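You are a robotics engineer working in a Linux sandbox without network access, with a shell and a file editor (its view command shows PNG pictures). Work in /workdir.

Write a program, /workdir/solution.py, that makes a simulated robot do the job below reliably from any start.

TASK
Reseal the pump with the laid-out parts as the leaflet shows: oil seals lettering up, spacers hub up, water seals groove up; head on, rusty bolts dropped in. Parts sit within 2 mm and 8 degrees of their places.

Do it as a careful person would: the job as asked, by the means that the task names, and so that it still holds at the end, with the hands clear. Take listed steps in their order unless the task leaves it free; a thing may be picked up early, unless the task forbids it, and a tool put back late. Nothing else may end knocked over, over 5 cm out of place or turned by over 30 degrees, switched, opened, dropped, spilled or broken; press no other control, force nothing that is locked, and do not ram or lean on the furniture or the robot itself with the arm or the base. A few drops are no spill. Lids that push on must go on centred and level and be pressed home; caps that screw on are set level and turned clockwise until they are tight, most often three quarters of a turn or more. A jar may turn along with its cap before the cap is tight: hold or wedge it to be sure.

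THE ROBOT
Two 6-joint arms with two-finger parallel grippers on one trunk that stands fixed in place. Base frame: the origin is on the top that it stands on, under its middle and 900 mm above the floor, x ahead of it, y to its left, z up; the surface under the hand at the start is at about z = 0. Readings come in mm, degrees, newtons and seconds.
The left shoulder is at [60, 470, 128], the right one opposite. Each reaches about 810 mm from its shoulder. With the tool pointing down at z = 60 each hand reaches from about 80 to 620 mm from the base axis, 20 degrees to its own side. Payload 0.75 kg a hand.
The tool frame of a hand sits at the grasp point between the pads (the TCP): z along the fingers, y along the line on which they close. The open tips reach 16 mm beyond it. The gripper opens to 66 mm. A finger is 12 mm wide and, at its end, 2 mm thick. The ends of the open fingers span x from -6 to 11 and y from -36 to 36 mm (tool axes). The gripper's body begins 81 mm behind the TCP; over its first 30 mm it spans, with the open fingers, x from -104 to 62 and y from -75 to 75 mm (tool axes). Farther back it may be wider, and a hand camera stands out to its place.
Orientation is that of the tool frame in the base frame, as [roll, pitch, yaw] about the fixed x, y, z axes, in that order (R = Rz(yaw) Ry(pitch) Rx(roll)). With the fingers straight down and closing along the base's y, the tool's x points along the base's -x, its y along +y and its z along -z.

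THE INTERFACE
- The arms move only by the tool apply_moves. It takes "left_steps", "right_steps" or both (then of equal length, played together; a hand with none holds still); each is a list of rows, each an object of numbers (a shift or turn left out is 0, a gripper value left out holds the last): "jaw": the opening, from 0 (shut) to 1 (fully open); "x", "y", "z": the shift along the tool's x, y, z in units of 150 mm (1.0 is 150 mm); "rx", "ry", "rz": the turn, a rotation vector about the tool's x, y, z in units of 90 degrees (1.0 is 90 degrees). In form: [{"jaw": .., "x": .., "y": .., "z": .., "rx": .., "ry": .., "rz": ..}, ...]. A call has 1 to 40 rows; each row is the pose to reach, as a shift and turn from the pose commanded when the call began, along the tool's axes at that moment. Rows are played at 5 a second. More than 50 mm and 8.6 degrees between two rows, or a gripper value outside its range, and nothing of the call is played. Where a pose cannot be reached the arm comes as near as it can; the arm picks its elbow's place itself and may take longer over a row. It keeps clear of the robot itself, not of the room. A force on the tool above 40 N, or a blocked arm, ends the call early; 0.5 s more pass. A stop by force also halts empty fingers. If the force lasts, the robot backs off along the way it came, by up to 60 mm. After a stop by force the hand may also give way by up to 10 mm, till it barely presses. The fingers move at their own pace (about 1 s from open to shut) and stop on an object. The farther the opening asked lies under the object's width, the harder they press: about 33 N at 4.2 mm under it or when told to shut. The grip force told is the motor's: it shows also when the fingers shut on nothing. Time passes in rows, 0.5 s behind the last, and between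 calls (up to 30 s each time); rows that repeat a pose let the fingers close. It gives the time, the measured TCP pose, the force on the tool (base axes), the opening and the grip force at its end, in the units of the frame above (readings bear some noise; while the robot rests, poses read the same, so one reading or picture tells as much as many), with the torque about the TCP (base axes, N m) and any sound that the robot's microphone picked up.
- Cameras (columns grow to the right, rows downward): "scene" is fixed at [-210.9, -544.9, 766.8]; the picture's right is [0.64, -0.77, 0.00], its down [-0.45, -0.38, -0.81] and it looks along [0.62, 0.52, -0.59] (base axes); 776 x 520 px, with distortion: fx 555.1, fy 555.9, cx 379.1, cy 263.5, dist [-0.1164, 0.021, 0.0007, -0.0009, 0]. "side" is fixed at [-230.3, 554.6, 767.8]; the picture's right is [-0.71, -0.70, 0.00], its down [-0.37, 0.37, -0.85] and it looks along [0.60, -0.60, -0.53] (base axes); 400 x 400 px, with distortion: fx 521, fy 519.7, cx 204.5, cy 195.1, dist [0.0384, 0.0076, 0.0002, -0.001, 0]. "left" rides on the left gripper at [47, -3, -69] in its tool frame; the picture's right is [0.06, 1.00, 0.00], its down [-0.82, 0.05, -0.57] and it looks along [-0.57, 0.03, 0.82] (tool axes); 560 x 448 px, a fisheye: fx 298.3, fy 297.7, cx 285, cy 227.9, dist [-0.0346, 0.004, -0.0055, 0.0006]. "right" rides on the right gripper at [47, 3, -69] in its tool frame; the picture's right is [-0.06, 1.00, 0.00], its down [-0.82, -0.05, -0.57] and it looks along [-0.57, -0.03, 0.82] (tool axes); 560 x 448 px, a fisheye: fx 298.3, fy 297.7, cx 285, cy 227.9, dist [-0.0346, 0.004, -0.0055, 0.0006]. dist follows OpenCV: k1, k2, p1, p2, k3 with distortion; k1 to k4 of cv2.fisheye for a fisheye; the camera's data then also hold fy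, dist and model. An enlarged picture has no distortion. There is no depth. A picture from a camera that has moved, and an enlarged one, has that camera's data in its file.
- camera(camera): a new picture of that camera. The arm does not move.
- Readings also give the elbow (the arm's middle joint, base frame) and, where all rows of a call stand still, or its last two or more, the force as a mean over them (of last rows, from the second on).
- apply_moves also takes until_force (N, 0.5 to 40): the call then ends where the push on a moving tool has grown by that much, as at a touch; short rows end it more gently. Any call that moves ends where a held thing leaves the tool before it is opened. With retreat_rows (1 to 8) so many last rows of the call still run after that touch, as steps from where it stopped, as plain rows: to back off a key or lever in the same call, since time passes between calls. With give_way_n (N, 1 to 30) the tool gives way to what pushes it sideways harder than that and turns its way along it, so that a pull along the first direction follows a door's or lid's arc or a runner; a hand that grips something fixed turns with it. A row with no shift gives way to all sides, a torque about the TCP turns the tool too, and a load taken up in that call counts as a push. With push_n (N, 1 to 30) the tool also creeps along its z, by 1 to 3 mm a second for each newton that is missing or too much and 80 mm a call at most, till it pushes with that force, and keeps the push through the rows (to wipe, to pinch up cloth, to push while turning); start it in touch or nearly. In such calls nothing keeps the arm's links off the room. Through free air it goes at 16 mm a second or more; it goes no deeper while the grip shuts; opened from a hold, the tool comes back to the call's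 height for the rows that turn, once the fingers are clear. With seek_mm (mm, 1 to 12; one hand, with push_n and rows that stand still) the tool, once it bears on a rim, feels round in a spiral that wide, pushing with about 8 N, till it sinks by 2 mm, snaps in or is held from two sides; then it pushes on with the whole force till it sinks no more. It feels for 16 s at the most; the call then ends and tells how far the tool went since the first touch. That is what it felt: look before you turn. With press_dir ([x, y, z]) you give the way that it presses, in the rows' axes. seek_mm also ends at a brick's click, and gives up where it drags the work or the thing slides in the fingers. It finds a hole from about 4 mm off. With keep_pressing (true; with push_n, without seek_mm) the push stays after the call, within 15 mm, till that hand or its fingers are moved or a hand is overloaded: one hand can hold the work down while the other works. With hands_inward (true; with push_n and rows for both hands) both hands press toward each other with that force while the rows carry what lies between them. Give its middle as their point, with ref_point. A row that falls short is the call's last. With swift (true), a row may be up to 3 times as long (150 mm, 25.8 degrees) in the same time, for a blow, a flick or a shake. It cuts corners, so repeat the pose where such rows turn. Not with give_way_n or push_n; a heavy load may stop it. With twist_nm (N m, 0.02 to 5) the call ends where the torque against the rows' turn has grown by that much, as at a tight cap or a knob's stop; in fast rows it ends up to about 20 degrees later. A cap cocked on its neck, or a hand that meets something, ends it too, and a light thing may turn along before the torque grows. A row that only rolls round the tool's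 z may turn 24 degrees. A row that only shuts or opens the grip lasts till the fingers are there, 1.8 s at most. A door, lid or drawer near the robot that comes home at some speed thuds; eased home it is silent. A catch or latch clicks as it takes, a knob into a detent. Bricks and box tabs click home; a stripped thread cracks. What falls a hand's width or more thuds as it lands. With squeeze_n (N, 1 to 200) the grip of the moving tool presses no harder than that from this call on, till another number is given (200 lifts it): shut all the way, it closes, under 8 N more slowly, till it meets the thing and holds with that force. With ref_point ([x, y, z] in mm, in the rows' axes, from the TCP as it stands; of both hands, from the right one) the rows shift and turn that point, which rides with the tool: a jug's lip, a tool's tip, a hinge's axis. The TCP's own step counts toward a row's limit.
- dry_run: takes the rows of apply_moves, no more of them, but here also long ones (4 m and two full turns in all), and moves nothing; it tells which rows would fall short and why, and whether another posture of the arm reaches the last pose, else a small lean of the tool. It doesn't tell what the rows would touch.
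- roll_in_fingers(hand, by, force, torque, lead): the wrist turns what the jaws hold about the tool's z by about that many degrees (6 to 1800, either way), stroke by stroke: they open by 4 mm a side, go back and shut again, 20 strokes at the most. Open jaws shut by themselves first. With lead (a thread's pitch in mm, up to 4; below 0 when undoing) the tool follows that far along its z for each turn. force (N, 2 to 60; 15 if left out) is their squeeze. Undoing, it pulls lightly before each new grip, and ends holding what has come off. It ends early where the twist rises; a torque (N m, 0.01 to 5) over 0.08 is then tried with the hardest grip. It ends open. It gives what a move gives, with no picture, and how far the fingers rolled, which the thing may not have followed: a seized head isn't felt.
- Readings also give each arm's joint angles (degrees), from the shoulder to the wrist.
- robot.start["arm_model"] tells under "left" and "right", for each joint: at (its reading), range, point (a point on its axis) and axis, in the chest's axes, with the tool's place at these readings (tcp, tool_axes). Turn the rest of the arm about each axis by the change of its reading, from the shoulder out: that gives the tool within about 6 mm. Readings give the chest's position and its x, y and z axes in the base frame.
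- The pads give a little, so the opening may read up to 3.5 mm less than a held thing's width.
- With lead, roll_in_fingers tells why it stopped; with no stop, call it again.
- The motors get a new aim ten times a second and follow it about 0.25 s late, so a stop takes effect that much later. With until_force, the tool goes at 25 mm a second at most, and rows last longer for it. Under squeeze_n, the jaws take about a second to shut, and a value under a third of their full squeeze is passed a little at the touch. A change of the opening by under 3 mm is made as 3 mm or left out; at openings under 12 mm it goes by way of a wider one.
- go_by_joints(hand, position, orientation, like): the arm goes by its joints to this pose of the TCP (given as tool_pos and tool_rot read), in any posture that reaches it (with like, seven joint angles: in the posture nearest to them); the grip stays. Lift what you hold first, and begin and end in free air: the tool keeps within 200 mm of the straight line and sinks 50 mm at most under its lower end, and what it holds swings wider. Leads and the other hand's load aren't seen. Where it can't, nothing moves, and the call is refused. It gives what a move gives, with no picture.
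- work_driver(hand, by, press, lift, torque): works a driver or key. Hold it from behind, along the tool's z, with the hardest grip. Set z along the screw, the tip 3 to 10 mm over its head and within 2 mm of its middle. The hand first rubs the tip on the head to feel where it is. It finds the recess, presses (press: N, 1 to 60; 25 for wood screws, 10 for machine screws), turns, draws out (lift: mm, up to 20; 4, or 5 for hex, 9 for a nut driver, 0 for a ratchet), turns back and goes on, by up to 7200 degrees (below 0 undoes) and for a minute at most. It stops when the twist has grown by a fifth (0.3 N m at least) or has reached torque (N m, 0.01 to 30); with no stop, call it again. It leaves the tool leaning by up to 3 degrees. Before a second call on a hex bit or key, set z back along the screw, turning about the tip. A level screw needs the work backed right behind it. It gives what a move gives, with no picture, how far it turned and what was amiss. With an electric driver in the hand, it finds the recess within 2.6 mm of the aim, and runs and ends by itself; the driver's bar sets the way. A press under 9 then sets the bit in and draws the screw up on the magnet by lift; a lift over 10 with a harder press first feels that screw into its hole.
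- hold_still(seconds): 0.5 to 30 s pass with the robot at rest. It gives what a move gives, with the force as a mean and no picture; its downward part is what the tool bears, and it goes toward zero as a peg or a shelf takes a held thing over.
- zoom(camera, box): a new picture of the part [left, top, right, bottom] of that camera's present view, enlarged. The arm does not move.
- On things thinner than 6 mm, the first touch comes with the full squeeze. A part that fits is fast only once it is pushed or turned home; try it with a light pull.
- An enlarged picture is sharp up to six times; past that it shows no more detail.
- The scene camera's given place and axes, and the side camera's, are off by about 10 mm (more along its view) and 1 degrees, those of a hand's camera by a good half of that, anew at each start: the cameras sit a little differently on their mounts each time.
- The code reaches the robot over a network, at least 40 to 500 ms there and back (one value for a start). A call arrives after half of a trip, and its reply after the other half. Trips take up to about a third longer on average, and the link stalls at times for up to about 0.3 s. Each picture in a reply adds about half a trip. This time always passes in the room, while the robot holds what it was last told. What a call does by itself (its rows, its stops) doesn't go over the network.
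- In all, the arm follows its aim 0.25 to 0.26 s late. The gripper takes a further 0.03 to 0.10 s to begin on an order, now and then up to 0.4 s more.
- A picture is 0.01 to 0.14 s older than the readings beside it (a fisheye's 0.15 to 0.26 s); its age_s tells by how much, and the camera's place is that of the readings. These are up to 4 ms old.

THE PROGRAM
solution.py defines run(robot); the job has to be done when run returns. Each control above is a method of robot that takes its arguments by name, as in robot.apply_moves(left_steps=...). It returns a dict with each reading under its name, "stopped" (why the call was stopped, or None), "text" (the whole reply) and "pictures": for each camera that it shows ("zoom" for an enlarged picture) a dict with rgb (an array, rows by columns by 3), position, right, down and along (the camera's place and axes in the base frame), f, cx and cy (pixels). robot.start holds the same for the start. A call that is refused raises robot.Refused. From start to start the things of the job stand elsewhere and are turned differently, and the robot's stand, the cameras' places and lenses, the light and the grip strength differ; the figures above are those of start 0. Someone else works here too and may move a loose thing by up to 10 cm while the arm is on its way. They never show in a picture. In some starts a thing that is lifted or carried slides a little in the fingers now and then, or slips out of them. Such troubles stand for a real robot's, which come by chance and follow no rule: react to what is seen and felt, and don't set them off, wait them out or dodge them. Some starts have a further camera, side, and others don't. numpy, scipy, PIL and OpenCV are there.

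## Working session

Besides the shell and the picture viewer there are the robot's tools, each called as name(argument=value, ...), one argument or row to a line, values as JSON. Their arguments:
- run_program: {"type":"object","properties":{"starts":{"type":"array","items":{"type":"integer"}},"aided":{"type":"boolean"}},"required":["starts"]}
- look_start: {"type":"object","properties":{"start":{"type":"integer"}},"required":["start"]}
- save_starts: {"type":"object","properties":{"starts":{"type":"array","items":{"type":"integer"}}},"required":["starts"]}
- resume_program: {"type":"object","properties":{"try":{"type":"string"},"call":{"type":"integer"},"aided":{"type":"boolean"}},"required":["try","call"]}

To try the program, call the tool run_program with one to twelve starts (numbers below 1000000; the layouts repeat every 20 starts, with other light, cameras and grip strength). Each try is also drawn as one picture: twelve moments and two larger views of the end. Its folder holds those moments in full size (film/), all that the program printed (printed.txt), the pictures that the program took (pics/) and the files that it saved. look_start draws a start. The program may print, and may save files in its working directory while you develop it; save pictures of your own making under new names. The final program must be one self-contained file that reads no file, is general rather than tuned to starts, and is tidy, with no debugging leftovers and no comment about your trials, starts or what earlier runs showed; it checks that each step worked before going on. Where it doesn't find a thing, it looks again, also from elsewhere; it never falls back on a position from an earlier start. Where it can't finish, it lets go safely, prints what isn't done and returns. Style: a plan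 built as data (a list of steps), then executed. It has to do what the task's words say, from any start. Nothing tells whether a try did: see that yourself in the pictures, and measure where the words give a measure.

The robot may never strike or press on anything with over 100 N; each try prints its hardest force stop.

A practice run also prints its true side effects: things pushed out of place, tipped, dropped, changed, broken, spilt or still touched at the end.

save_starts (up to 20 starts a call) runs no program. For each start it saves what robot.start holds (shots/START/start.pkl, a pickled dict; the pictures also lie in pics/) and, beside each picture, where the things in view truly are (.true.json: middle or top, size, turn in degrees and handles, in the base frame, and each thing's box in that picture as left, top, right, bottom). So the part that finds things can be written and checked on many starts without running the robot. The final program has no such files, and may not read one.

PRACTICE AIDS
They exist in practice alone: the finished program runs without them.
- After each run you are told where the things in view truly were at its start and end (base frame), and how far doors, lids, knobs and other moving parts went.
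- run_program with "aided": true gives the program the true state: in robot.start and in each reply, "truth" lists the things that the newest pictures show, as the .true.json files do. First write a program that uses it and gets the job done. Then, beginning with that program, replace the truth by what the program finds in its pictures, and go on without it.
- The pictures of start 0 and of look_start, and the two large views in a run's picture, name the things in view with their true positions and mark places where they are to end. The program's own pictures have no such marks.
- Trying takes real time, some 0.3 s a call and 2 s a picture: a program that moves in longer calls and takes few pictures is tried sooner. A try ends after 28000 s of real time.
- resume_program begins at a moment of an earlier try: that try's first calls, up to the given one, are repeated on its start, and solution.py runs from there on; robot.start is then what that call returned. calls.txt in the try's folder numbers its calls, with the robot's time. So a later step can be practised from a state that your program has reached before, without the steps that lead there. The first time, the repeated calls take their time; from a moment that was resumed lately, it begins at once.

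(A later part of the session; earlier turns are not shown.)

```bash
cd /workdir; wc -l dev/src/*; diff -r /tmp/src_041 dev/src; ls runs | tail -20
```

```text
   686 dev/src/a_core.py
   182 dev/src/b_edges.py
   160 dev/src/c_parts.py
   128 dev/src/d_map.py
   250 dev/src/e_see.py
   118 dev/src/f_bench.py
   202 dev/src/g_stock.py
   289 dev/src/h_handle.py
   176 dev/src/i_rings.py
   300 dev/src/j_head.py
   150 dev/src/k_bolts.py
    76 dev/src/z_plan.py
  2717 total
diff -r /tmp/src_041/d_map.py dev/src/d_map.py
70a71,75
>     def new_brass(self, earlier):
>         """Places of small brass things that an earlier map does not show."""
>         new = cv2.GaussianBlur(self.yellow - np.maximum(ndimage.maximum_filter(earlier.yellow, 7), 0), (0, 0), 3)
>         return [self.place(i) for i in peaks(new - np.maximum(round_about(new, 24, 12), 0), 0.1, 30)]
> 
diff -r /tmp/src_041/e_see.py dev/src/e_see.py
97a98,109
> def see_edgewise_spacer(picture, rough):
>     """The middle and the heading of the plane of a spacer that stands on its edge; None if there is none."""
>     spots = rough + np.moveaxis(np.mgrid[-32:32:0.5, -32:32:0.5, :1][..., 0], 0, -1)
>     yellow = picture.sample(edge_channels(picture), picture.project(spots))[..., 1]
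>     labels, count = ndimage.label(ndimage.binary_closing(yellow > np.median(yellow) + 0.1, iterations=5))
>     for label in range(1, count + 1):
>         middle, (length, width), way = cv2.minAreaRect(np.float32(spots[labels == label][:, :2]))
>         if 21 < max(length, width) < 33 and 5 < min(length, width) < 17:
>             return np.r_[middle, rough[2]], way + 90 * (width > length)
>     return None
> 
> 
diff -r /tmp/src_041/g_stock.py dev/src/g_stock.py
25c25
<         self.parts, self.bench, self.pump, self.active = [], None, None, None
---
>         self.parts, self.charts, self.bench, self.pump, self.active = [], [], None, None, None
105a106
>         self.charts.append(chart)
diff -r /tmp/src_041/h_handle.py dev/src/h_handle.py
227a228,260
>     def push_over(self, middle, way):
>         """Brush the shut fingers across the top of a ring that stands on its edge; gives whether a hand could."""
>         room, clearance, options = self.bench.room(), Clearance(self.bench, 0), []
>         for arm, side, yaw, lean in product(self.arms, (-1, 1), range(0, 360, 90), range(-40, 1, 10)):
>             push = side * rot_z(way)[:, 1]
>             poses = [pose_at(middle + 6 * UP + s * push, TIP, attitude(way + yaw, lean)) for s in (-18, 12)]
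>             cost = sum(arm.strain(arm.joints(pose)) + clearance.cost(pose.shifted(4 * UP)) for pose in poses)
>             options.append((cost + 0.3 * abs(lean) - min(self.bench.under(room, middle + 24 * push), 20), arm, poses))
>         best = cheapest(options)
>         if best:
>             _, arm, (start, end) = best
>             self.go(arm, start.shifted(14 * UP), 0)
>             arm.lower(TIP, start(TIP)[2])
>             arm.move(end, pace=2.5, rest=2)
>             note("pushed over", arm.hand, arm.true_pose()(TIP) - end(TIP))
>             arm.rise(25)
>         return bool(best)
> 
>     def topple_spacer(self):
>         """A spacer that has rolled away may stand on its edge; gives whether one was found and pushed over."""
>         if self.count("spacer", fitted=True) == len(SPACERS):
>             return False
>         big = [self.pump] + [part.pose for part in self.parts if part.kind == "head"]
>         spots = [spot for spot in self.charts[-1].new_brass(self.charts[0])
>                  if not any((np.abs(pose.inv()(spot))[:2] < (60, 100)).all() for pose in big)]
>         for spot in spots[:2]:
>             rough = spot + (self.level + 13) * UP
>             standing = see_edgewise_spacer(self.view(rough, 140, slant=0).zoom(rough, 36), rough)
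>             note("edgewise", spot, standing)
>             if standing and self.push_over(*standing):
>                 return True
>         return False
> 
diff -r /tmp/src_041/j_head.py dev/src/j_head.py
283c283
<         for _ in range(8):
---
>         for _ in range(12):
diff -r /tmp/src_041/z_plan.py dev/src/z_plan.py
19,20c19,20
<     def recover(self, trouble):
<         """Move the head out of the way, or else look round for what is lost."""
---
>     def recover(self, trouble, part):
>         """Move the head out of the way of a part, or else look round for what is lost."""
22c22,23
<         if isinstance(trouble, Blocked) and self.count("head", fitted=False):
---
>         if (isinstance(trouble, Blocked) and self.count("head", fitted=False)
>                 and radial(self.head.middle - part.middle) < 170):
25c26,28
<         else:
---
>             return
>         self.take_stock()
>         if self.topple_spacer():
30,31c33,34
<         trouble = None
<         for _ in range(4):
---
>         trouble = part = None
>         for _ in range(6):
34c37
<                     self.recover(trouble)
---
>                     self.recover(trouble, part)
040_start72
040_start73
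040_start74
040_start75
040_start76
040_start77
040_start78
040_start79
041_start80
041_start81
041_start82
041_start83
041_start84
041_start85
041_start86
041_start87
041_start88
041_start89
041_start90
041_start92
```

```bash
cd /workdir; cat /tmp/t10.py; cat dev/devlib.py; cat dev/exp15.py; cat dev/build.py
```

```text
import sys; sys.path.insert(0,'/workdir/dev')
from devlib import *
import re, cv2
S=load(); S.note=lambda *a:None
for run in ('041_start80','041_start82','036_start65','036_start51','041_start85','041_start90','041_start83'):
    L,arms,P=calibrated(S,run)
    T=open(f'runs/{run}/out.txt').read().split('\n')
    ends=[int(re.match(r'\[(\d+)',l)[1]) for l in T if '] spacers' in l]
    F=[p for p in P if p.dist is not None]; maps=[]
    for a,b in zip([0]+ends,ends[:2]):
        maps.append(S.Map([p for p in F if a<p.n<=b],3))
    if len(maps)>1:
        m,e=maps[1],maps[0]
        new = cv2.GaussianBlur(m.yellow - np.maximum(S.ndimage.maximum_filter(e.yellow, 7), 0), (0, 0), 3); sc=new - np.maximum(S.round_about(new, 24, 12), 0)
        print(run,'head',m.head()[0][:2],[(m.place(i)[:2],round(float(sc[tuple(i)]),2)) for i in S.peaks(sc,0.04,30)][:6])
import sys, pickle, time, os, glob, types, builtins, json
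import numpy as np
np.set_printoptions(suppress=True,linewidth=200,precision=2)
def source(): return '\n\n'.join(open(f).read().rstrip()+'\n' for f in sorted(glob.glob('/workdir/dev/src/*.py')))
def load():
    m=types.ModuleType('sol'); src=source(); fn='/tmp/sol_%d.py'%(hash(src)%10**8); open(fn,'w').write(src); exec(compile(src,fn,'exec'),m.__dict__); sys.modules['sol']=m; return m
class TimeUp(BaseException): pass
class Proxy:
    """logs every call to log.pkl (a stream)"""
    def __init__(s,robot):
        s._r=robot; s.start=robot.start; s.Refused=robot.Refused; s._f=open('log.pkl','wb'); s.n=0; s._dump(('start',{},robot.start)); s.out=open('out.txt','w')
    def _dump(s,e):
        import cv2
        n,k,r=e; r=dict(r)
        if r.get('pictures'): r['pictures']={c:dict(p,rgb=cv2.imencode('.png',p['rgb'],[cv2.IMWRITE_PNG_COMPRESSION,1])[1]) for c,p in r['pictures'].items()}
        pickle.dump((n,k,r),s._f); s._f.flush()
    def say(s,*a): builtins.print('[%d]'%s.n,*a,file=s.out,flush=True)
    def __getattr__(s,name):
        def f(**k):
            if time.time()>s.__dict__.get('deadline',1e99): raise TimeUp()
            t=time.time(); r=getattr(s._r,name)(**k); s.n+=1; s._dump((name,k,dict(r,real=time.time()-t)))
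            if r.get('stopped'): s.say('STOPPED',r['stopped'])
            return r
        return f
def readlog(run):
    import cv2
    f=open(f'/workdir/runs/{run}/log.pkl','rb'); L=[]
    while True:
        try: L.append(pickle.load(f))
        except Exception: break
    return L
def dec(r):
    import cv2
    r=dict(r)
    if r.get('pictures'): r['pictures']={c:dict(p,rgb=cv2.imdecode(p['rgb'],1)) for c,p in r['pictures'].items()}
    return r
class Fake:
    def __init__(s,L): s.start=dec(L[0][2]); s.Refused=Exception
def rebuild(S,run,upto=None):
    """arms and pictures of a logged run (pictures carry .n, the call number)"""
    L=readlog(run); rb=Fake(L); arms={h:S.Arm(rb,h) for h in S.HANDS}; P=[]
    for n,(name,k,r) in enumerate(L[:upto]):
        if n==0: continue
        if 'left_tool_pos' in r:
            for a in arms.values(): a.note(r)
        if name in('camera','zoom') and k['camera'] in arms:
            p=S.Picture(list(dec(r)['pictures'].values())[0],arms[k['camera']]); p.n=n; P.append(p)
    return L,arms,P
def truth(i):
    T={}
    for c in ['scene','left','right','side']:
        for th in json.load(open(f'/workdir/shots/{i%20}/pics/000_{c}.true.json'))['things']: T[(th['name'],tuple(th['centre']))]=th
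    return list(T.values())
def calibrated(S,run,upto=None):
    """rebuild + calibration from the first 20 survey pictures, cached"""
    L,arms,P=rebuild(S,run,upto); f=f'/workdir/runs/{run}/cal.pkl'
    if not os.path.exists(f):
        sv=[]
        for h in S.HANDS: sv+=[p for p in P if p.arm is arms[h] and p.dist is not None][:len(S.SURVEY)]
        X=S.calibrate(list(arms.values()),sv); savecal(arms.values(),f,X)
    loadcal(S,arms.values(),f)
    for p in P: p.locate()
    for a in arms.values():
        own=[p for p in P if p.arm is a and p.dist is not None][:len(S.SURVEY)]
        if len(own)==len(S.SURVEY): a.open_view=S.open_view(own)
    return L,arms,P
def savecal(arms,f,X=None):
    pickle.dump(dict({a.hand:(a.offset,a.mount.p,a.mount.rot,a.given_mount.p,a.given_mount.rot,a.given_bias) for a in arms},X=X),open(f,'wb'))
def loadcal(S,arms,f):
    C=pickle.load(open(f,'rb'))
    for a in arms:
        c=C[a.hand]; a.offset=c[0]; a.mount=S.Pose(c[1],c[2]); a.given_mount=S.Pose(c[3],c[4]); a.given_bias=c[5]
    return C.get('X')
def show(ims,out='/tmp/m.png',cols=2,scale=1.0):
    sys.path.insert(0,'/workdir'); from mont import mont
    mont([np.ascontiguousarray(np.clip(i[...,::-1] if i.ndim==3 else i,0,255).astype(np.uint8)) for i in ims],out,cols,scale)
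def gam(im,g=0.55): return (255*(np.clip(im,0,255)/255.)**g).astype(np.uint8)
def draw(p,outs,g=0.55,im=None,col=(0,255,0),sc=1):
    import cv2
    if im is None:
        im=gam(p.rgb,g).copy()
        if sc!=1: im=cv2.resize(im,None,fx=sc,fy=sc,interpolation=cv2.INTER_CUBIC)
    for o in (outs if isinstance(outs,list) else [outs]):
        for u,v in zip(p.project(o.points),o.visible):
            if v and np.abs(u).max()<3000: cv2.circle(im,tuple(np.int32(((u+0.5)*sc-0.5)*8).tolist()),8,col,-1,cv2.LINE_AA,3)
    return im
def commands(S,L,hand):
    """commanded pose after each call, None where unknown"""
    from scipy.spatial.transform import Rotation
    out=[]; c=None
    for name,k,r in L:
        if name=='go_by_joints' and k['hand']==hand: c=S.Pose(k['position'],Rotation.from_euler('xyz',k['orientation'],degrees=True).as_matrix())
        if name=='apply_moves' and hand+'_steps' in k and c is not None:
            w=k[hand+'_steps'][-1]; c=c@S.Pose(150*np.array([w[a] for a in 'xyz']),S.turn(90*np.array([w['r'+a] for a in 'xyz'])))
            if r['stopped'] or 'out of reach' in r['text']: c=None
        out.append(c)
    return out
def fmt(a):
    if isinstance(a,(float,np.floating)): return '%.2f'%a
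    if isinstance(a,(list,tuple)): return '['+' '.join(map(fmt,a))+']'
    return str(a)
def begin(S,robot):
    r=Proxy(robot); S.note=lambda *a: r.say(*map(fmt,a)); return r
def checkpoint(w,r,tag):
    for a in w.arms: a.robot=None
    pickle.dump(w,open('ck_%s.pkl'%tag,'wb'))
    for a in w.arms: a.robot=r
    r.say('CHECKPOINT',tag)
def restore(S,r,run,tag):
    w=pickle.load(open(f'/workdir/runs/{run}/ck_{tag}.pkl','rb'))
    for a in w.arms: a.robot=r
    savecal(w.arms,'cal.pkl')
    return w
def which():
    import re
    return int(re.search(r'start(\d+)',os.getcwd())[1])
import sys; sys.path.insert(0,'/workdir/dev')
from devlib import *
import traceback
S=load()
from sol import *
note=lambda *a: S.note(*a)
S.STRONG_GRIP=99
class M(S.Mechanic):
    out=[]
    def land_head(s,part,seat):
        super().land_head(part,seat); arm=s.left
        if is_empty(arm): s.out.append('EMPTY'); return
        across=rot_z(heading(seat.p-arm.kin.shoulder))[:,1]
        for aside in (1.6,0):
            arm.rub(part.hold.p,seat.p+aside*across-4.5*UP,0,4)
            h=s.see_head_in_hand(part); note('RUBBED',h.p-seat.p,turn_of(seat.rot.T@h.rot),arm.jaw); s.out.append('j%.1f'%arm.jaw)
    def hop(s,part):
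        super().hop(part); s.out.append('hop')
def run(robot):
    t0=time.time(); r=begin(S,robot); r.deadline=t0+16*60; w=M(r)
    try:
        w.perform(PLAN[9]); w.out.append('OK')
    except TimeUp: note('TIME CAP'); w.out.append('T')
    except Exception: note(traceback.format_exc()); w.out.append('X')
    print(' '.join(w.out),'calls',r.n,'real %.0f'%(time.time()-t0))
import sys, re, ast, glob
sys.path.insert(0,'/workdir/dev')
from devlib import source
HEAD='''"""Reseal a three-plunger pump: oil seals, spacers, water seals, the head and its five bolts.

The hand cameras survey the bench and calibrate the arms. Each part is then measured in the fingers
together with its place, fitted by the left hand, and looked at before the next step of PLAN begins.
Lengths are in mm and angles in degrees.
"""

'''
LOG='''

import pickle, time, traceback
class TimeUp(BaseException): pass
class Proxy:
    def __init__(s,robot):
        s._r=robot; s.start=robot.start; s.Refused=robot.Refused; s._f=open('log.pkl','wb'); s.n=0; s._dump(('start',{},robot.start)); s.out=open('out.txt','w'); s.t0=time.time()
    def _dump(s,e):
        n,k,r=e; r=dict(r)
        if r.get('pictures'): r['pictures']={c:dict(p,rgb=cv2.imencode('.png',p['rgb'],[cv2.IMWRITE_PNG_COMPRESSION,1])[1]) for c,p in r['pictures'].items()}
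        pickle.dump((n,k,r),s._f); s._f.flush()
    def say(s,*a): print('[%d]'%s.n,*a,file=s.out,flush=True)
    def __getattr__(s,name):
        def f(**k):
            if time.time()>s.t0+CAP*60: raise TimeUp()
            t=time.time(); r=getattr(s._r,name)(**k); s.n+=1; s._dump((name,k,dict(r,real=time.time()-t)))
            if r.get('stopped'): s.say('STOPPED',r['stopped'])
            return r
        return f
def fmt(a):
    if isinstance(a,(float,np.floating)): return '%.2f'%a
    if isinstance(a,(list,tuple)): return '['+' '.join(map(fmt,a))+']'
    return str(a)
plain_run,plain_perform=run,Mechanic.perform
def run(robot):
    global note
    np.set_printoptions(suppress=True,linewidth=200,precision=2)
    r=Proxy(robot); note=lambda *a: r.say(*map(fmt,a))
    def perform(w,step):
        note('=== STEP',step.name,'t %.0f real %.0f'%(w.left.reading['time'],time.time()-r.t0))
        try: plain_perform(w,step)
        except Exception: note('FAILED',traceback.format_exc()); raise
        finally:
            if step is PLAN[0]: pickle.dump(dict({a.hand:(a.offset,a.mount.p,a.mount.rot,a.given_mount.p,a.given_mount.rot,a.given_bias) for a in w.arms},X=None),open('cal.pkl','wb'))
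    Mechanic.perform=perform
    try: plain_run(r)
    except TimeUp: print('TIME CAP')
    print('calls',r.n,'real %.0f'%(time.time()-r.t0))
'''
src=source()
if sys.argv[1]=='log': out=HEAD+src+LOG+'CAP=%s\n'%sys.argv[2]
else:
    out=HEAD+'\n'.join(l for l in src.split('\n') if not re.match(r'\s*(if [^:]*: )?note\(',l))
    assert not re.search(r'(?<![.\w])(?<!def )note\(',out)
ast.parse(out); open(sys.argv[3] if len(sys.argv)>3 else '/workdir/solution.py','w').write(out); print(len(out.split('\n')),'lines')
```

```bash
cd /workdir; cat dev/src/h_handle.py dev/src/z_plan.py dev/src/g_stock.py
```

```text
# ---------------------------------------------------------------- picking up and putting down

# A spacer is taken by its hub, the fingertips resting on its flange. A water seal is too soft for a
# squeeze: the fingers are set a little under its width.
Grip = namedtuple("Grip", "width opening level top squeeze")
GRIPS = {"oil seal": Grip(20.0, 29, 0.2, 1.0, 12), "water seal": Grip(21.0, 30, 0.2, 1.0, None),
         "spacer": Grip(18.5, 23, 2.9, 4.5, 15), "upturned spacer": Grip(25.9, 35, 0.2, 5.0, 12),
         "bolt": Grip(10.0, 19, 0.0, 0.0, FULL_SQUEEZE)}
FITTING_LEANS = {"ring": range(-10, 6, 5), "bolt": [-35]}
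CARRYING_LEANS = range(-45, 11, 5)
TURNING_LEANS = (-45, 37)  # a ring that is taken at the one stands on its edge at the other
ROLL_WAY, ROLL_DROP, ROLL_SQUEEZE = 22.0, 11.0, 4.5
HELD, WELL_SEEN = 0.3, 0.5  # shares of a held part's outline


def grip_of(part):
    return GRIPS.get(part.shape) or GRIPS[part.kind]


def grasp_pose(part, yaw, lean, roll=0.0):
    """The tool's pose for taking a part, with the lower corner of the fingertips at their level."""
    rot, sine = turn(roll * rot_z(yaw)[:, 0]) @ attitude(yaw, lean), math.sin(math.radians(lean))
    if part.kind == "bolt":
        return pose_at(part.pose.p + 0.1 * abs(roll) * UP, TIP + (-3 * sine, 0, -5.4 + 3.3 * abs(sine)), rot)
    shift = 4.8 * np.clip(-sine / 0.57, -1, 1)
    level = grip_of(part).level + (6 - abs(shift)) * abs(sine)
    axis = part.pose.rot[:, 2] if angle_between(part.pose.rot[:, 2], UP) > 7 else UP
    return pose_at(part.pose.p + level * axis, TIP + shift * EX, swing(UP, axis) @ rot)


def load_points(part):
    """The lowest points of a held part, in the tool's frame."""
    return part.hold(np.outer((0, -BOLT_LENGTH), UP) if part.kind == "bolt" else 13 * spokes(4))


def suits_fitting(part):
    """Whether a part points the right way in the fingers."""
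    x, y, z = -part.hold.rot[:, 2]
    if part.kind == "bolt":
        return x < 0 and 0.4 < z < 0.85 and abs(y) < 0.25
    return abs(x) < 0.3 and abs(y) < 0.1 and not part.upturned


class Handler(Workcell):
    """Takes rings and bolts from the bench and moves them on it."""

    def best_grasp(self, part, arms, leans):
        """Cost, arm, yaw, lean and roll of the best way to take a part; None if there is none."""
        clearance = Clearance(self.bench, grip_of(part).width + 9, part)
        yaws, rolls = range(-180, 180, 10), [0]
        if part.kind == "bolt":
            yaws = [heading(-part.pose.rot[:, 2])]
            if leans is CARRYING_LEANS:
                yaws, rolls, leans = yaws + [yaws[0] + 180], range(-18, 19, 6), range(-45, 31, 5)
        options = []
        for arm, yaw, lean, roll in product(arms, yaws, leans, rolls):
            pose = grasp_pose(part, yaw, lean, roll)
            cost = arm.strain(arm.joints(pose)) + 0.12 * abs(lean) + 0.7 * abs(roll)
            options.append((cost, pose, arm, yaw, lean, roll))
        best = cheapest(options, lambda option: clearance.cost(option[1]))
        return best and (best[0],) + best[2:]

    def relocate(self, part, picture, reach=7):
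        """Find a part on the bench anew in a close picture; a spacer's outline tells which way up it is."""
        if part.kind.endswith("spacer"):
            fit, other = (see_ring(picture, shape, part.pose, reach) for shape in ("spacer", "upturned spacer"))
            part.upturned = other.share > max(fit.share + 0.15, 0.55)
            fit = other if part.upturned else fit
        elif part.kind == "bolt":
            fit = see_bolt(picture, part.pose, reach)
        else:
            fit = see_ring(picture, part.shape, part.pose, reach)
        note("relocate", part.kind, fit.pose.p, fit.pose.p - part.pose.p, angle_between(fit.pose.rot[:, 2], UP), fit.share, part.upturned)
        if fit.share < 0.45:
            raise Lost("the %s is not where it lay" % part.kind)
        part.pose = fit.pose

    def hover(self, part, arm, *angles):
        """Look at a part from just behind the pose in which it is taken."""
        goal = grasp_pose(part, *angles)
        back = goal.rot @ unit(arm.mount.p - TIP)
        self.go(arm, goal.shifted(min(22 / back[2], 36) * back), grip_of(part).width + 16)
        self.relocate(part, arm.zoom(part.middle, 30 if part.kind == "bolt" else 22))

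    def straddle(self, part, arm, goal):
        """Lower the open fingers round a part. They come down on an arc, so they aim at the part's top."""
        opening, top = grip_of(part).opening, grip_of(part).top
        aim, level = goal.shifted(top * UP), goal(TIP)[2]
        arm.follow([(arm.above(aim, 11 - top / 2), 12, True)], opening)
        arm.align(TIP, aim(TIP), 0.8)
        arm.lower(TIP, level - 0.8 * (part.kind == "bolt"), urges=1)
        if part.shape == "spacer" and arm.true_pose()(TIP)[2] > level + 3.2:
            note("on the hub", arm.true_pose()(TIP) - goal(TIP))
            arm.lower(TIP, level + 9)  # a finger stands on the hub: open wider and push the hub to the middle
            arm.grip(opening + 7)
            arm.lower(TIP, level + 2.6)
            arm.grip(opening - 1.5)
            arm.lower(TIP, level, urges=1)

    def pick(self, part, arm, yaw, lean, roll):
        """Take a part from the bench; gives how well it is seen in the fingers."""
        if part.kind == "bolt":
            yaw += wrap(2 * (heading(part.pose.rot[:, 2]) - yaw)) / 2
        goal = grasp_pose(part, yaw, lean, roll)
        self.straddle(part, arm, goal)
        note("down", arm.true_pose()(TIP) - goal(TIP), arm.hand, yaw, lean, roll)
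        if part.kind == "bolt":  # the fingertips on the bench tell its depth in the picture
            sight, higher = arm.true_pose()(arm.mount.p) - part.pose.p, arm.true_pose()(TIP)[2] - goal(TIP)[2]
            part.pose = part.pose.shifted(sight / sight[2] * np.clip(0.8 * higher - 0.2, -1, 2.5))
        elif self.bench.under(self.bench.room(part), part.pose.p) < 24:
            note("relaxed")
            arm.relax()  # a finger that pressed on a small thing would flick it away as it closes
        return self.take(part, arm)

    def close_on(self, part, arm):
        width, opening, _, _, squeeze = grip_of(part)
        if squeeze:
            return arm.grip(0, squeeze)
        for under in (1.3, 1.8, 2.4):
            arm.grip(width - under)
            if arm.jaw < width - 0.5:
                return
            arm.grip(opening)

    def take(self, part, arm):
        """Close the fingers on a part that is between them and lift it; gives how surely it is held.

        The opening tells that a bolt is held by its head; a ring is looked at.
        """
        self.close_on(part, arm)
        taken_at = arm.true_pose()
        part.hold = taken_at.inv() @ part.pose
        part.hold.p[1] = TIP[1]
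        part.first_hold = part.hold
        arm.move(taken_at.shifted(5 * UP), taken_at.shifted(20 * UP), pace=5)
        share = float(self.is_gripped(part, arm))
        if share and part.kind != "bolt":
            share = self.measure_hold(part, arm, arm.zoom(arm.true_pose()(load_points(part)), 9))
        if share < HELD:
            note("not held", part.kind, arm.jaw)
            if arm.jaw > 0.5:
                arm.move(taken_at.shifted(4 * UP), pace=5)
            self.release(part, arm)
        return share

    def is_gripped(self, part, arm):
        return arm.jaw > 0.72 * grip_of(part).width

    def check_held(self, part, arm):
        if not self.is_gripped(part, arm):
            part.hold = None
            raise Lost("the %s has slipped out of the fingers" % part.kind)

    def measure_hold(self, part, arm, picture, plunger=None):
        """Measure how a part sits in the fingers; gives how well it is seen."""
        if part.kind == "bolt":
            fit = see_held_bolt(picture, part.hold)
        else:
            fit = see_held_ring(picture, part.shape, part.hold, plunger)
        hold, share = picture.tool.inv() @ fit.pose, fit.share * self.is_gripped(part, arm)
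        note("hold", part.kind, hold.p, hold.p - part.hold.p, angle_between(hold.rot[:, 2], part.hold.rot[:, 2]), fit.share, "jaw", arm.jaw)
        if share >= HELD:
            part.hold = hold
        return share

    def release(self, part, arm, rise=20.0):
        width, opening, _, _, _ = grip_of(part)
        arm.grip(max(arm.jaw, width) + min(7, opening - width))
        part.hold = None
        arm.rise(rise, 6)

    def free_spot(self, part, arm):
        """The pose on the bench to which an arm can bring the part it holds and where the left hand takes it well."""
        room, clearance = self.bench.room(), Clearance(self.bench, grip_of(part).width + 9)
        bolt, here, unhold = part.kind == "bolt", arm.true_pose().p, part.hold.inv()

        def ease(option):
            laid = option[1]
            way = heading(-laid.pose.rot[:, 2]) if bolt else heading(laid.pose.p - self.left.kin.shoulder)
            pose, again = laid.pose @ unhold, grasp_pose(laid, way, -35 * bolt)
            cost = 0.5 * (arm.strain(arm.joints(pose)) + self.left.strain(self.left.joints(again)))
            return cost if cost == math.inf else cost + clearance.cost(pose) + clearance.cost(again)

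        options = []
        for x, y in product(range(130, 500, 12), range(-60, 440, 12)):
            spot = vec(x, y, self.level)
            for way in range(0, 360, 30) if self.bench.under(room, spot) > 20 else ():
                laid = Part(part.kind, resting(part.kind, spot, way))
                gap = self.bench.under(room, laid.pose(np.outer((0, -17, -34) if bolt else (0,), UP))).min()
                if gap > 20:
                    options.append((max(0, 38 - gap) + 0.03 * radial(spot - here), laid))
        best = cheapest(options, ease)
        return (best[1] if best else part).pose

    def put_down(self, part, arm):
        if part.kind == "bolt":  # if it has swivelled, the bench turns it back
            part.hold = part.first_hold
        laid = self.free_spot(part, arm)
        goal = laid @ part.hold.inv()
        self.go(arm, goal.shifted(12 * UP), load=load_points(part))
        arm.lower(TIP, goal(TIP)[2] - 1.5)
        part.pose = Pose(np.r_[arm.true_pose()(part.hold.p)[:2], laid.p[2]], laid.rot)
        note("put down", part.pose.p, (goal(TIP) - arm.true_pose()(TIP)))
        self.release(part, arm)

    def turn_over(self, part, arm):
        """Run a held ring edge first down onto the bench in a light grip: it swivels and tips over."""
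        radius, z = TUBES[part.shape][0, 0].mean(0)
        middle = part.hold(z * UP)
        part.hold = pose_at(radius * UP, middle, attitude(0, TURNING_LEANS[1])).inv()
        laid = self.free_spot(part, arm)
        standing, way = laid @ part.hold.inv(), ROLL_WAY * laid.rot[:, 0]
        self.go(arm, standing.shifted(12 * UP - way), load=load_points(part))
        self.check_held(part, arm)
        note("on edge", laid.p, heading(way), heading(laid.p - arm.kin.shoulder), arm.true_pose()(middle) - standing(middle) + way, arm.jaw, arm.q)
        arm.move(standing.shifted(3 * UP - way), standing.shifted(way - ROLL_DROP * UP), pace=2, rest=2,
                 squeeze_n=ROLL_SQUEEZE)
        note("rolled", (arm.true_pose()(middle) - standing(middle)) @ laid.rot, arm.jaw, arm.reading[arm.hand + "_ft_force"])
        part.pose = Pose(np.r_[arm.true_pose()(middle)[:2], laid.p[2]], LEVEL)
        arm.relax()
        self.release(part, arm)
        picture = self.view(part.middle, 125).zoom(part.middle, 30)
        self.relocate(part, picture, 14)
        if part.kind.endswith("seal"):
            part.upturned = see_seal(picture, part.pose, 3)[1] != part.kind
        note("TURNED", part.kind, part.upturned)

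    def push_over(self, middle, way):
        """Brush the shut fingers across the top of a ring that stands on its edge; gives whether a hand could."""
        room, clearance, options = self.bench.room(), Clearance(self.bench, 0), []
        for arm, side, yaw, lean in product(self.arms, (-1, 1), range(0, 360, 90), range(-40, 1, 10)):
            push = side * rot_z(way)[:, 1]
            poses = [pose_at(middle + 6 * UP + s * push, TIP, attitude(way + yaw, lean)) for s in (-18, 12)]
            cost = sum(arm.strain(arm.joints(pose)) + clearance.cost(pose.shifted(4 * UP)) for pose in poses)
            options.append((cost + 0.3 * abs(lean) - min(self.bench.under(room, middle + 24 * push), 20), arm, poses))
        best = cheapest(options)
        if best:
            _, arm, (start, end) = best
            self.go(arm, start.shifted(14 * UP), 0)
            arm.lower(TIP, start(TIP)[2])
            arm.move(end, pace=2.5, rest=2)
            note("pushed over", arm.hand, arm.true_pose()(TIP) - end(TIP))
            arm.rise(25)
        return bool(best)

    def topple_spacer(self):
        """A spacer that has rolled away may stand on its edge; gives whether one was found and pushed over."""
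        if self.count("spacer", fitted=True) == len(SPACERS):
            return False
        big = [self.pump] + [part.pose for part in self.parts if part.kind == "head"]
        spots = [spot for spot in self.charts[-1].new_brass(self.charts[0])
                 if not any((np.abs(pose.inv()(spot))[:2] < (60, 100)).all() for pose in big)]
        for spot in spots[:2]:
            rough = spot + (self.level + 13) * UP
            standing = see_edgewise_spacer(self.view(rough, 140, slant=0).zoom(rough, 36), rough)
            note("edgewise", spot, standing)
            if standing and self.push_over(*standing):
                return True
        return False

    def choose_grasp(self, part, moves):
        """The arm and its angles for fitting a part or turning it over, or else for moving it to a better spot."""
        if part.upturned:
            direct = self.best_grasp(part, self.arms, TURNING_LEANS[:1])
        else:
            direct = self.best_grasp(part, [self.left], FITTING_LEANS["bolt" if part.kind == "bolt" else "ring"])
        if direct and direct[0] < 15 + 4 * (part.kind == "bolt") + 10 * moves:
            return direct[1:]
        carry = self.best_grasp(part, self.arms, CARRYING_LEANS)
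        if carry is None:
            raise Blocked("no hand can take the %s" % part.kind)
        return (direct if direct and direct[0] < carry[0] + 15 else carry)[1:]

    def fetch(self, part):
        """Get a part into the left hand, held as it has to be for fitting."""
        for moves in range(8):
            grasp, axis, upturned = self.choose_grasp(part, moves), part.pose.rot[:, 2], part.upturned
            self.hover(part, *grasp)
            if axis @ part.pose.rot[:, 2] < 0 or part.upturned != upturned:  # it lies the other way round
                grasp = self.choose_grasp(part, moves)
                self.hover(part, *grasp)
            arm, lean, share = grasp[0], grasp[2], self.pick(part, *grasp)
            if share > WELL_SEEN and arm is self.left and suits_fitting(part):
                return
            if share >= HELD and part.upturned and lean == TURNING_LEANS[0]:
                self.turn_over(part, arm)
            elif share >= HELD:
                self.put_down(part, arm)
        raise Lost("the %s could not be gripped well" % part.kind)
# ---------------------------------------------------------------- the plan

class Mechanic(BoltFitter):
    """Carries out the steps of the plan."""

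    def empty_hands(self):
        for part in self.parts:
            if part.hold is not None and part.kind == "head":
                self.set_head_back(part, self.active)
            elif part.hold is not None:
                self.put_down(part, self.active)

    def choose(self, kind):
        parts = [part for part in self.parts if part.kind == kind and not part.fitted]
        if not parts:
            raise Lost("no %s was found" % kind)
        return min(parts, key=lambda part: radial(part.middle - self.left.kin.shoulder))

    def recover(self, trouble, part):
        """Move the head out of the way of a part, or else look round for what is lost."""
        self.empty_hands()
        if (isinstance(trouble, Blocked) and self.count("head", fitted=False)
                and radial(self.head.middle - part.middle) < 170):
            self.find_head(self.head)
            self.hop(self.head)
            return
        self.take_stock()
        if self.topple_spacer():
            self.take_stock()

    def perform(self, step):
        """Do one step; where something is lost or blocked, see to that and start the step anew."""
        trouble = part = None
        for _ in range(6):
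            try:
                if trouble or self.pump is None:
                    self.recover(trouble, part)
                if step.kind is None:
                    return step.action(self)
                part = self.choose(step.kind)
                step.action(self, part, step.place)
                part.fitted = True
                return
            except (Lost, Blocked) as new:
                note("LOST", new)
                print("%s: %s." % (step.name, new))
                trouble = new
        raise trouble

    def stand_clear(self):
        self.empty_hands()
        for arm in self.arms:
            park(arm)


Step = namedtuple("Step", "name action kind place", defaults=(None, None))
PLAN = ([Step("oil seal on plunger %d" % (k + 1), Mechanic.thread_ring, "oil seal", k) for k in range(3)]
        + [Step("%s on plunger %d" % (kind, k + 1), Mechanic.thread_ring, kind, k) for k, kind in enumerate(SPACERS)]
        + [Step("water seal on plunger %d" % (k + 1), Mechanic.lay_ring, "water seal", k) for k in range(3)]
        + [Step("head on the pump", Mechanic.fit_head, "head")]
        + [Step("bolt in boss %d" % (k + 1), Mechanic.drop_bolt, "bolt", k) for k in range(5)]
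        + [Step("all bolts down", Mechanic.settle_bolts)])


def run(robot):
    mechanic, steps = Mechanic(robot), list(PLAN)
    try:
        while steps:
            mechanic.perform(steps[0])
            steps.pop(0)
    except Exception as trouble:
        print("Stopped: %s. Not done: %s." % (trouble, ", ".join(step.name for step in steps)))
    try:
        mechanic.stand_clear()
    except (Failed, robot.Refused) as trouble:
        print("The hands could not stand clear: %s." % trouble)
# ---------------------------------------------------------------- taking stock

NO_LOAD = np.zeros((0, 3))
SPACERS = ("scuffed spacer", "clean spacer", "clean spacer")


def cheapest(options, surcharge=lambda option: 0.0):
    """Of tuples that begin with a cost, the cheapest with its surcharge added; None if all are infinite."""
    best = (math.inf,)
    for option in sorted(options, key=lambda option: option[0]):
        if option[0] >= best[0]:
            break
        cost = option[0] + surcharge(option)
        if cost < best[0]:
            best = (cost,) + option[1:]
    return best if best[0] < math.inf else None


class Workcell:
    """The two arms and what they know of the bench."""

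    def __init__(self, robot):
        self.left, self.right = self.arms = [Arm(robot, hand) for hand in HANDS]
        self.left.other, self.right.other = self.right, self.left
        self.parts, self.charts, self.bench, self.pump, self.active = [], [], None, None, None
        self.level, self.surveys = 0.0, 0
        self.spacer_tops, self.bosses, self.bolt_views = {}, {}, {}

    # -- moving about

    def use(self, arm):
        """Get the other arm out of the way."""
        if self.active not in (None, arm):
            park(self.active)
        self.active = arm

    def go(self, arm, goal, jaw=None, load=NO_LOAD, pace=35.0):
        """Travel to a true pose, as low as the things on the way allow."""
        if arm.joints(goal) is None:
            raise Failed("%s is out of the %s arm's reach" % (np.round(goal.p), arm.hand))
        self.use(arm)
        clearance = Clearance(self.bench, max(arm.jaw, jaw or 0))
        for _ in range(3):
            for height in range(30, 270, 20):
                ends = arm.climb(arm.true_pose(), height, arm.q)[-1], arm.climb(goal, height)[-1]
                if clearance.passes([arm.true_pose(q) for q in arm.steps(*ends, 12, False)], load):
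                    break
            if height >= 250: note("NO CLEAR WAY", arm.hand, arm.true_pose()(TIP), goal(TIP))
            stopped = arm.follow(arm.route(goal, height, pace), jaw)
            if not stopped or (stopped == OUT_OF_REACH and norm(arm.true_pose().p - goal.p) < 12):
                return
        raise Failed("the %s arm was stopped on its way" % arm.hand)

    def view(self, point, distance, arms=None, yaws=range(-180, 180, 15), slant=18.0):
        """Bring a hand camera to look at a point from about this slant; gives the arm."""
        def blocked(option):
            _, arm, pose = option
            return 0.0 if clearance.passes([pose], NO_LOAD) and clearance.shows(pose(arm.mount.p), point) else math.inf

        clearance, options = Clearance(self.bench, OPEN), []
        for arm, yaw, lean, aim in product(arms or self.arms, yaws, range(-40, 21, 10), (TIP, TIP + 22 * EX)):
            sight = unit(aim - arm.mount.p)
            pose = pose_at(point, arm.mount.p + distance * sight, attitude(yaw, lean))
            q = arm.joints(pose)
            if q is not None:
                cost = arm.strain(q) + 0.6 * abs(angle_between(pose.rot @ sight, -UP) - slant)
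                options.append((cost + 0.03 * np.abs(q - arm.q).max() + 8 * (arm is not self.active), arm, pose))
        best = cheapest(options, blocked)
        if best is None:
            if distance > 260:
                raise Failed("no hand can get a view of %s" % np.round(point))
            return self.view(point, distance + 30, arms, yaws, slant)
        self.go(best[1], best[2], OPEN)
        return best[1]

    # -- the survey

    def survey(self):
        """Pictures of the whole bench; the first ones calibrate the arms, later ones come from elsewhere."""
        pictures = []
        if self.bench is None:
            for arm in self.arms:
                arm.take_command()
            self.active = self.left
        for arm in reversed(self.arms):
            self.use(arm)
            for pose in survey_poses(arm, self.surveys):
                if self.bench is None:
                    arm.travel(pose, 150)
                else:
                    while not Clearance(self.bench, OPEN).passes([pose], NO_LOAD):
                        pose = pose.shifted(20 * UP)
                    if arm.margin(arm.joints(pose)) < 3:
                        continue
                    self.go(arm, pose, OPEN)
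                pictures.append(arm.look())
        self.surveys += 1
        if self.bench is None:
            calibrate(self.arms, pictures)
        return pictures

    def take_stock(self):
        """Survey the bench and make out the parts that are new or have moved."""
        pictures = self.survey()
        chart = Map(pictures, self.level + 3)
        self.charts.append(chart)
        measured = self.pump is not None
        if not measured:
            middle, yaw, score = chart.pump()
            if score < 0.4:
                raise Lost("the pump was not found")
        pump = self.pump if measured else Pose(middle + PUMP_HEIGHT * UP, rot_z(yaw))
        before = [part for part in self.parts if not part.fitted]
        self.parts = [part for part in self.parts if part.fitted]
        for seen in self.candidates(chart, pump):
            same = [part for part in before if part.kind.endswith(seen.kind) and radial(part.middle - seen.middle) < 7]
            self.parts.append(same[0] if same else seen)
        self.name_spacers(pictures)
        earlier, self.bench = self.bench, Bench(chart, pump, self.parts)
        if not measured:
            self.measure_pump()
        self.name_seals(earlier)
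        self.level_bench()
        self.bench = Bench(chart, self.pump, self.parts)
        note("stock", [(p.kind, p.middle) for p in self.parts])

    def candidates(self, chart, pump):
        """What the map shows of loose parts, clear of the pump and the head."""
        def loose(spot):
            x, y, _ = pump.inv()(spot)
            return (abs(x) > 66 or not -97 < y < 140) and not any((np.abs(head.pose.inv()(spot))[:2] < (32, 68)).all()
                                                                  for head in heads)

        heads, table = [], self.level * UP
        middle, yaw, score = chart.head()
        if score > 0.45 and not self.count("head", fitted=True):
            heads.append(Part("head", Pose(middle + table, rot_z(yaw))))
        parts = list(heads)
        for kind, found, count in (("seal", chart.seals(), 9), ("spacer", chart.spacers(), 3), ("bolt", chart.bolts(), 5)):
            found = [spot for spot in found if loose(spot[0])]
            for spot in [spot for spot in found if spot[1] > 0.45 * found[0][1]][:count - self.count(kind, fitted=True)]:
                parts.append(Part(kind, resting(kind, spot[0] + table, spot[2] if kind == "bolt" else 0)))
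        return parts

    def count(self, kind, fitted=None):
        return sum(part.kind.endswith(kind) and fitted in (None, part.fitted) for part in self.parts)

    def name_spacers(self, pictures):
        """Of the spacers without a name, the dullest is the scuffed one if that is missing."""
        names = list(SPACERS)
        for part in self.parts:
            if part.kind in names:
                names.remove(part.kind)
        nameless = [(brassiness(pictures, part.pose.p), part) for part in self.parts if part.kind == "spacer"]
        note("spacers", [(b, p.pose.p) for b, p in nameless])
        if len(set(names)) == 1 or (len(nameless) == len(names) and not any(math.isnan(b) for b, _ in nameless)):
            for name, (_, part) in zip(names, sorted(nameless, key=lambda pair: pair[0])):
                part.kind = name

    def name_seals(self, earlier):
        """Look at the dark rings from close by, the likeliest first, till six seals are known.

        A ring that was not on the earlier map and shows the wrong face is a missing seal, fallen upside down.
        """
        fallen = []
        while self.count(" seal") < min(6, self.count("seal")):
            nameless = [part for part in self.parts if part.kind == "seal"]
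            part = max(nameless[:6 - self.count(" seal")], key=lambda part: part.pose.p[1])
            fit, kind = see_seal(self.view(part.middle, 125).zoom(part.middle, 22), part.pose, 6)
            note("inspect", kind, part.pose.p, fit.pose.p, angle_between(fit.pose.rot[:, 2], UP), fit.share)
            if kind and self.count(kind) < 3:
                part.kind, part.pose = kind, fit.pose
                continue
            self.parts.remove(part)
            if earlier and fit.share > 0.5 and not earlier.under(earlier.clutter, part.pose(5 * spokes(8))).any():
                fallen.append(part.pose)
        self.parts[:] = [part for part in self.parts if part.kind != "seal"]
        missing = [kind for kind in ("oil seal", "water seal") if self.count(kind) < 3]
        self.parts += [Part(kind, pose, upturned=True) for kind, pose in zip(missing, fallen)]

    def level_bench(self):
        """The seals, which were seen from close by, tell the level of the bench top."""
        levels = [part.pose.p[2] for part in self.parts if part.kind.endswith("seal") and not part.fitted]
        if len(levels) > 3:
            change = float(np.median(levels)) - self.level
            self.level += change
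            for part in self.parts:
                if not part.fitted and not part.kind.endswith("seal"):
                    part.pose = part.pose.shifted(change * UP)

    def measure_pump(self):
        pictures, pump = [], self.bench.pump
        for yaw, slant, reach in ((-90, 17, 24), (-45, 27, 5)):
            self.view(pump.p, 175, [self.left], [heading(pump.rot[:, 0]) + yaw], slant)
            pictures.append(self.left.zoom(pump(np.r_[HOLES, PLUNGERS]), reach + 5))
            fit = see_pump(pictures, pump, reach)
            pump = fit.pose
            note("pump", pump.p, heading(pump.rot[:, 0]), fit.share, [fit.share_of(k) for k in range(6)])
        if fit.share < 0.45:
            raise Lost("the pump's holes and plungers were not made out")
        self.pump = self.bench.pump = pump
        self.plungers = pump(PLUNGERS)
```

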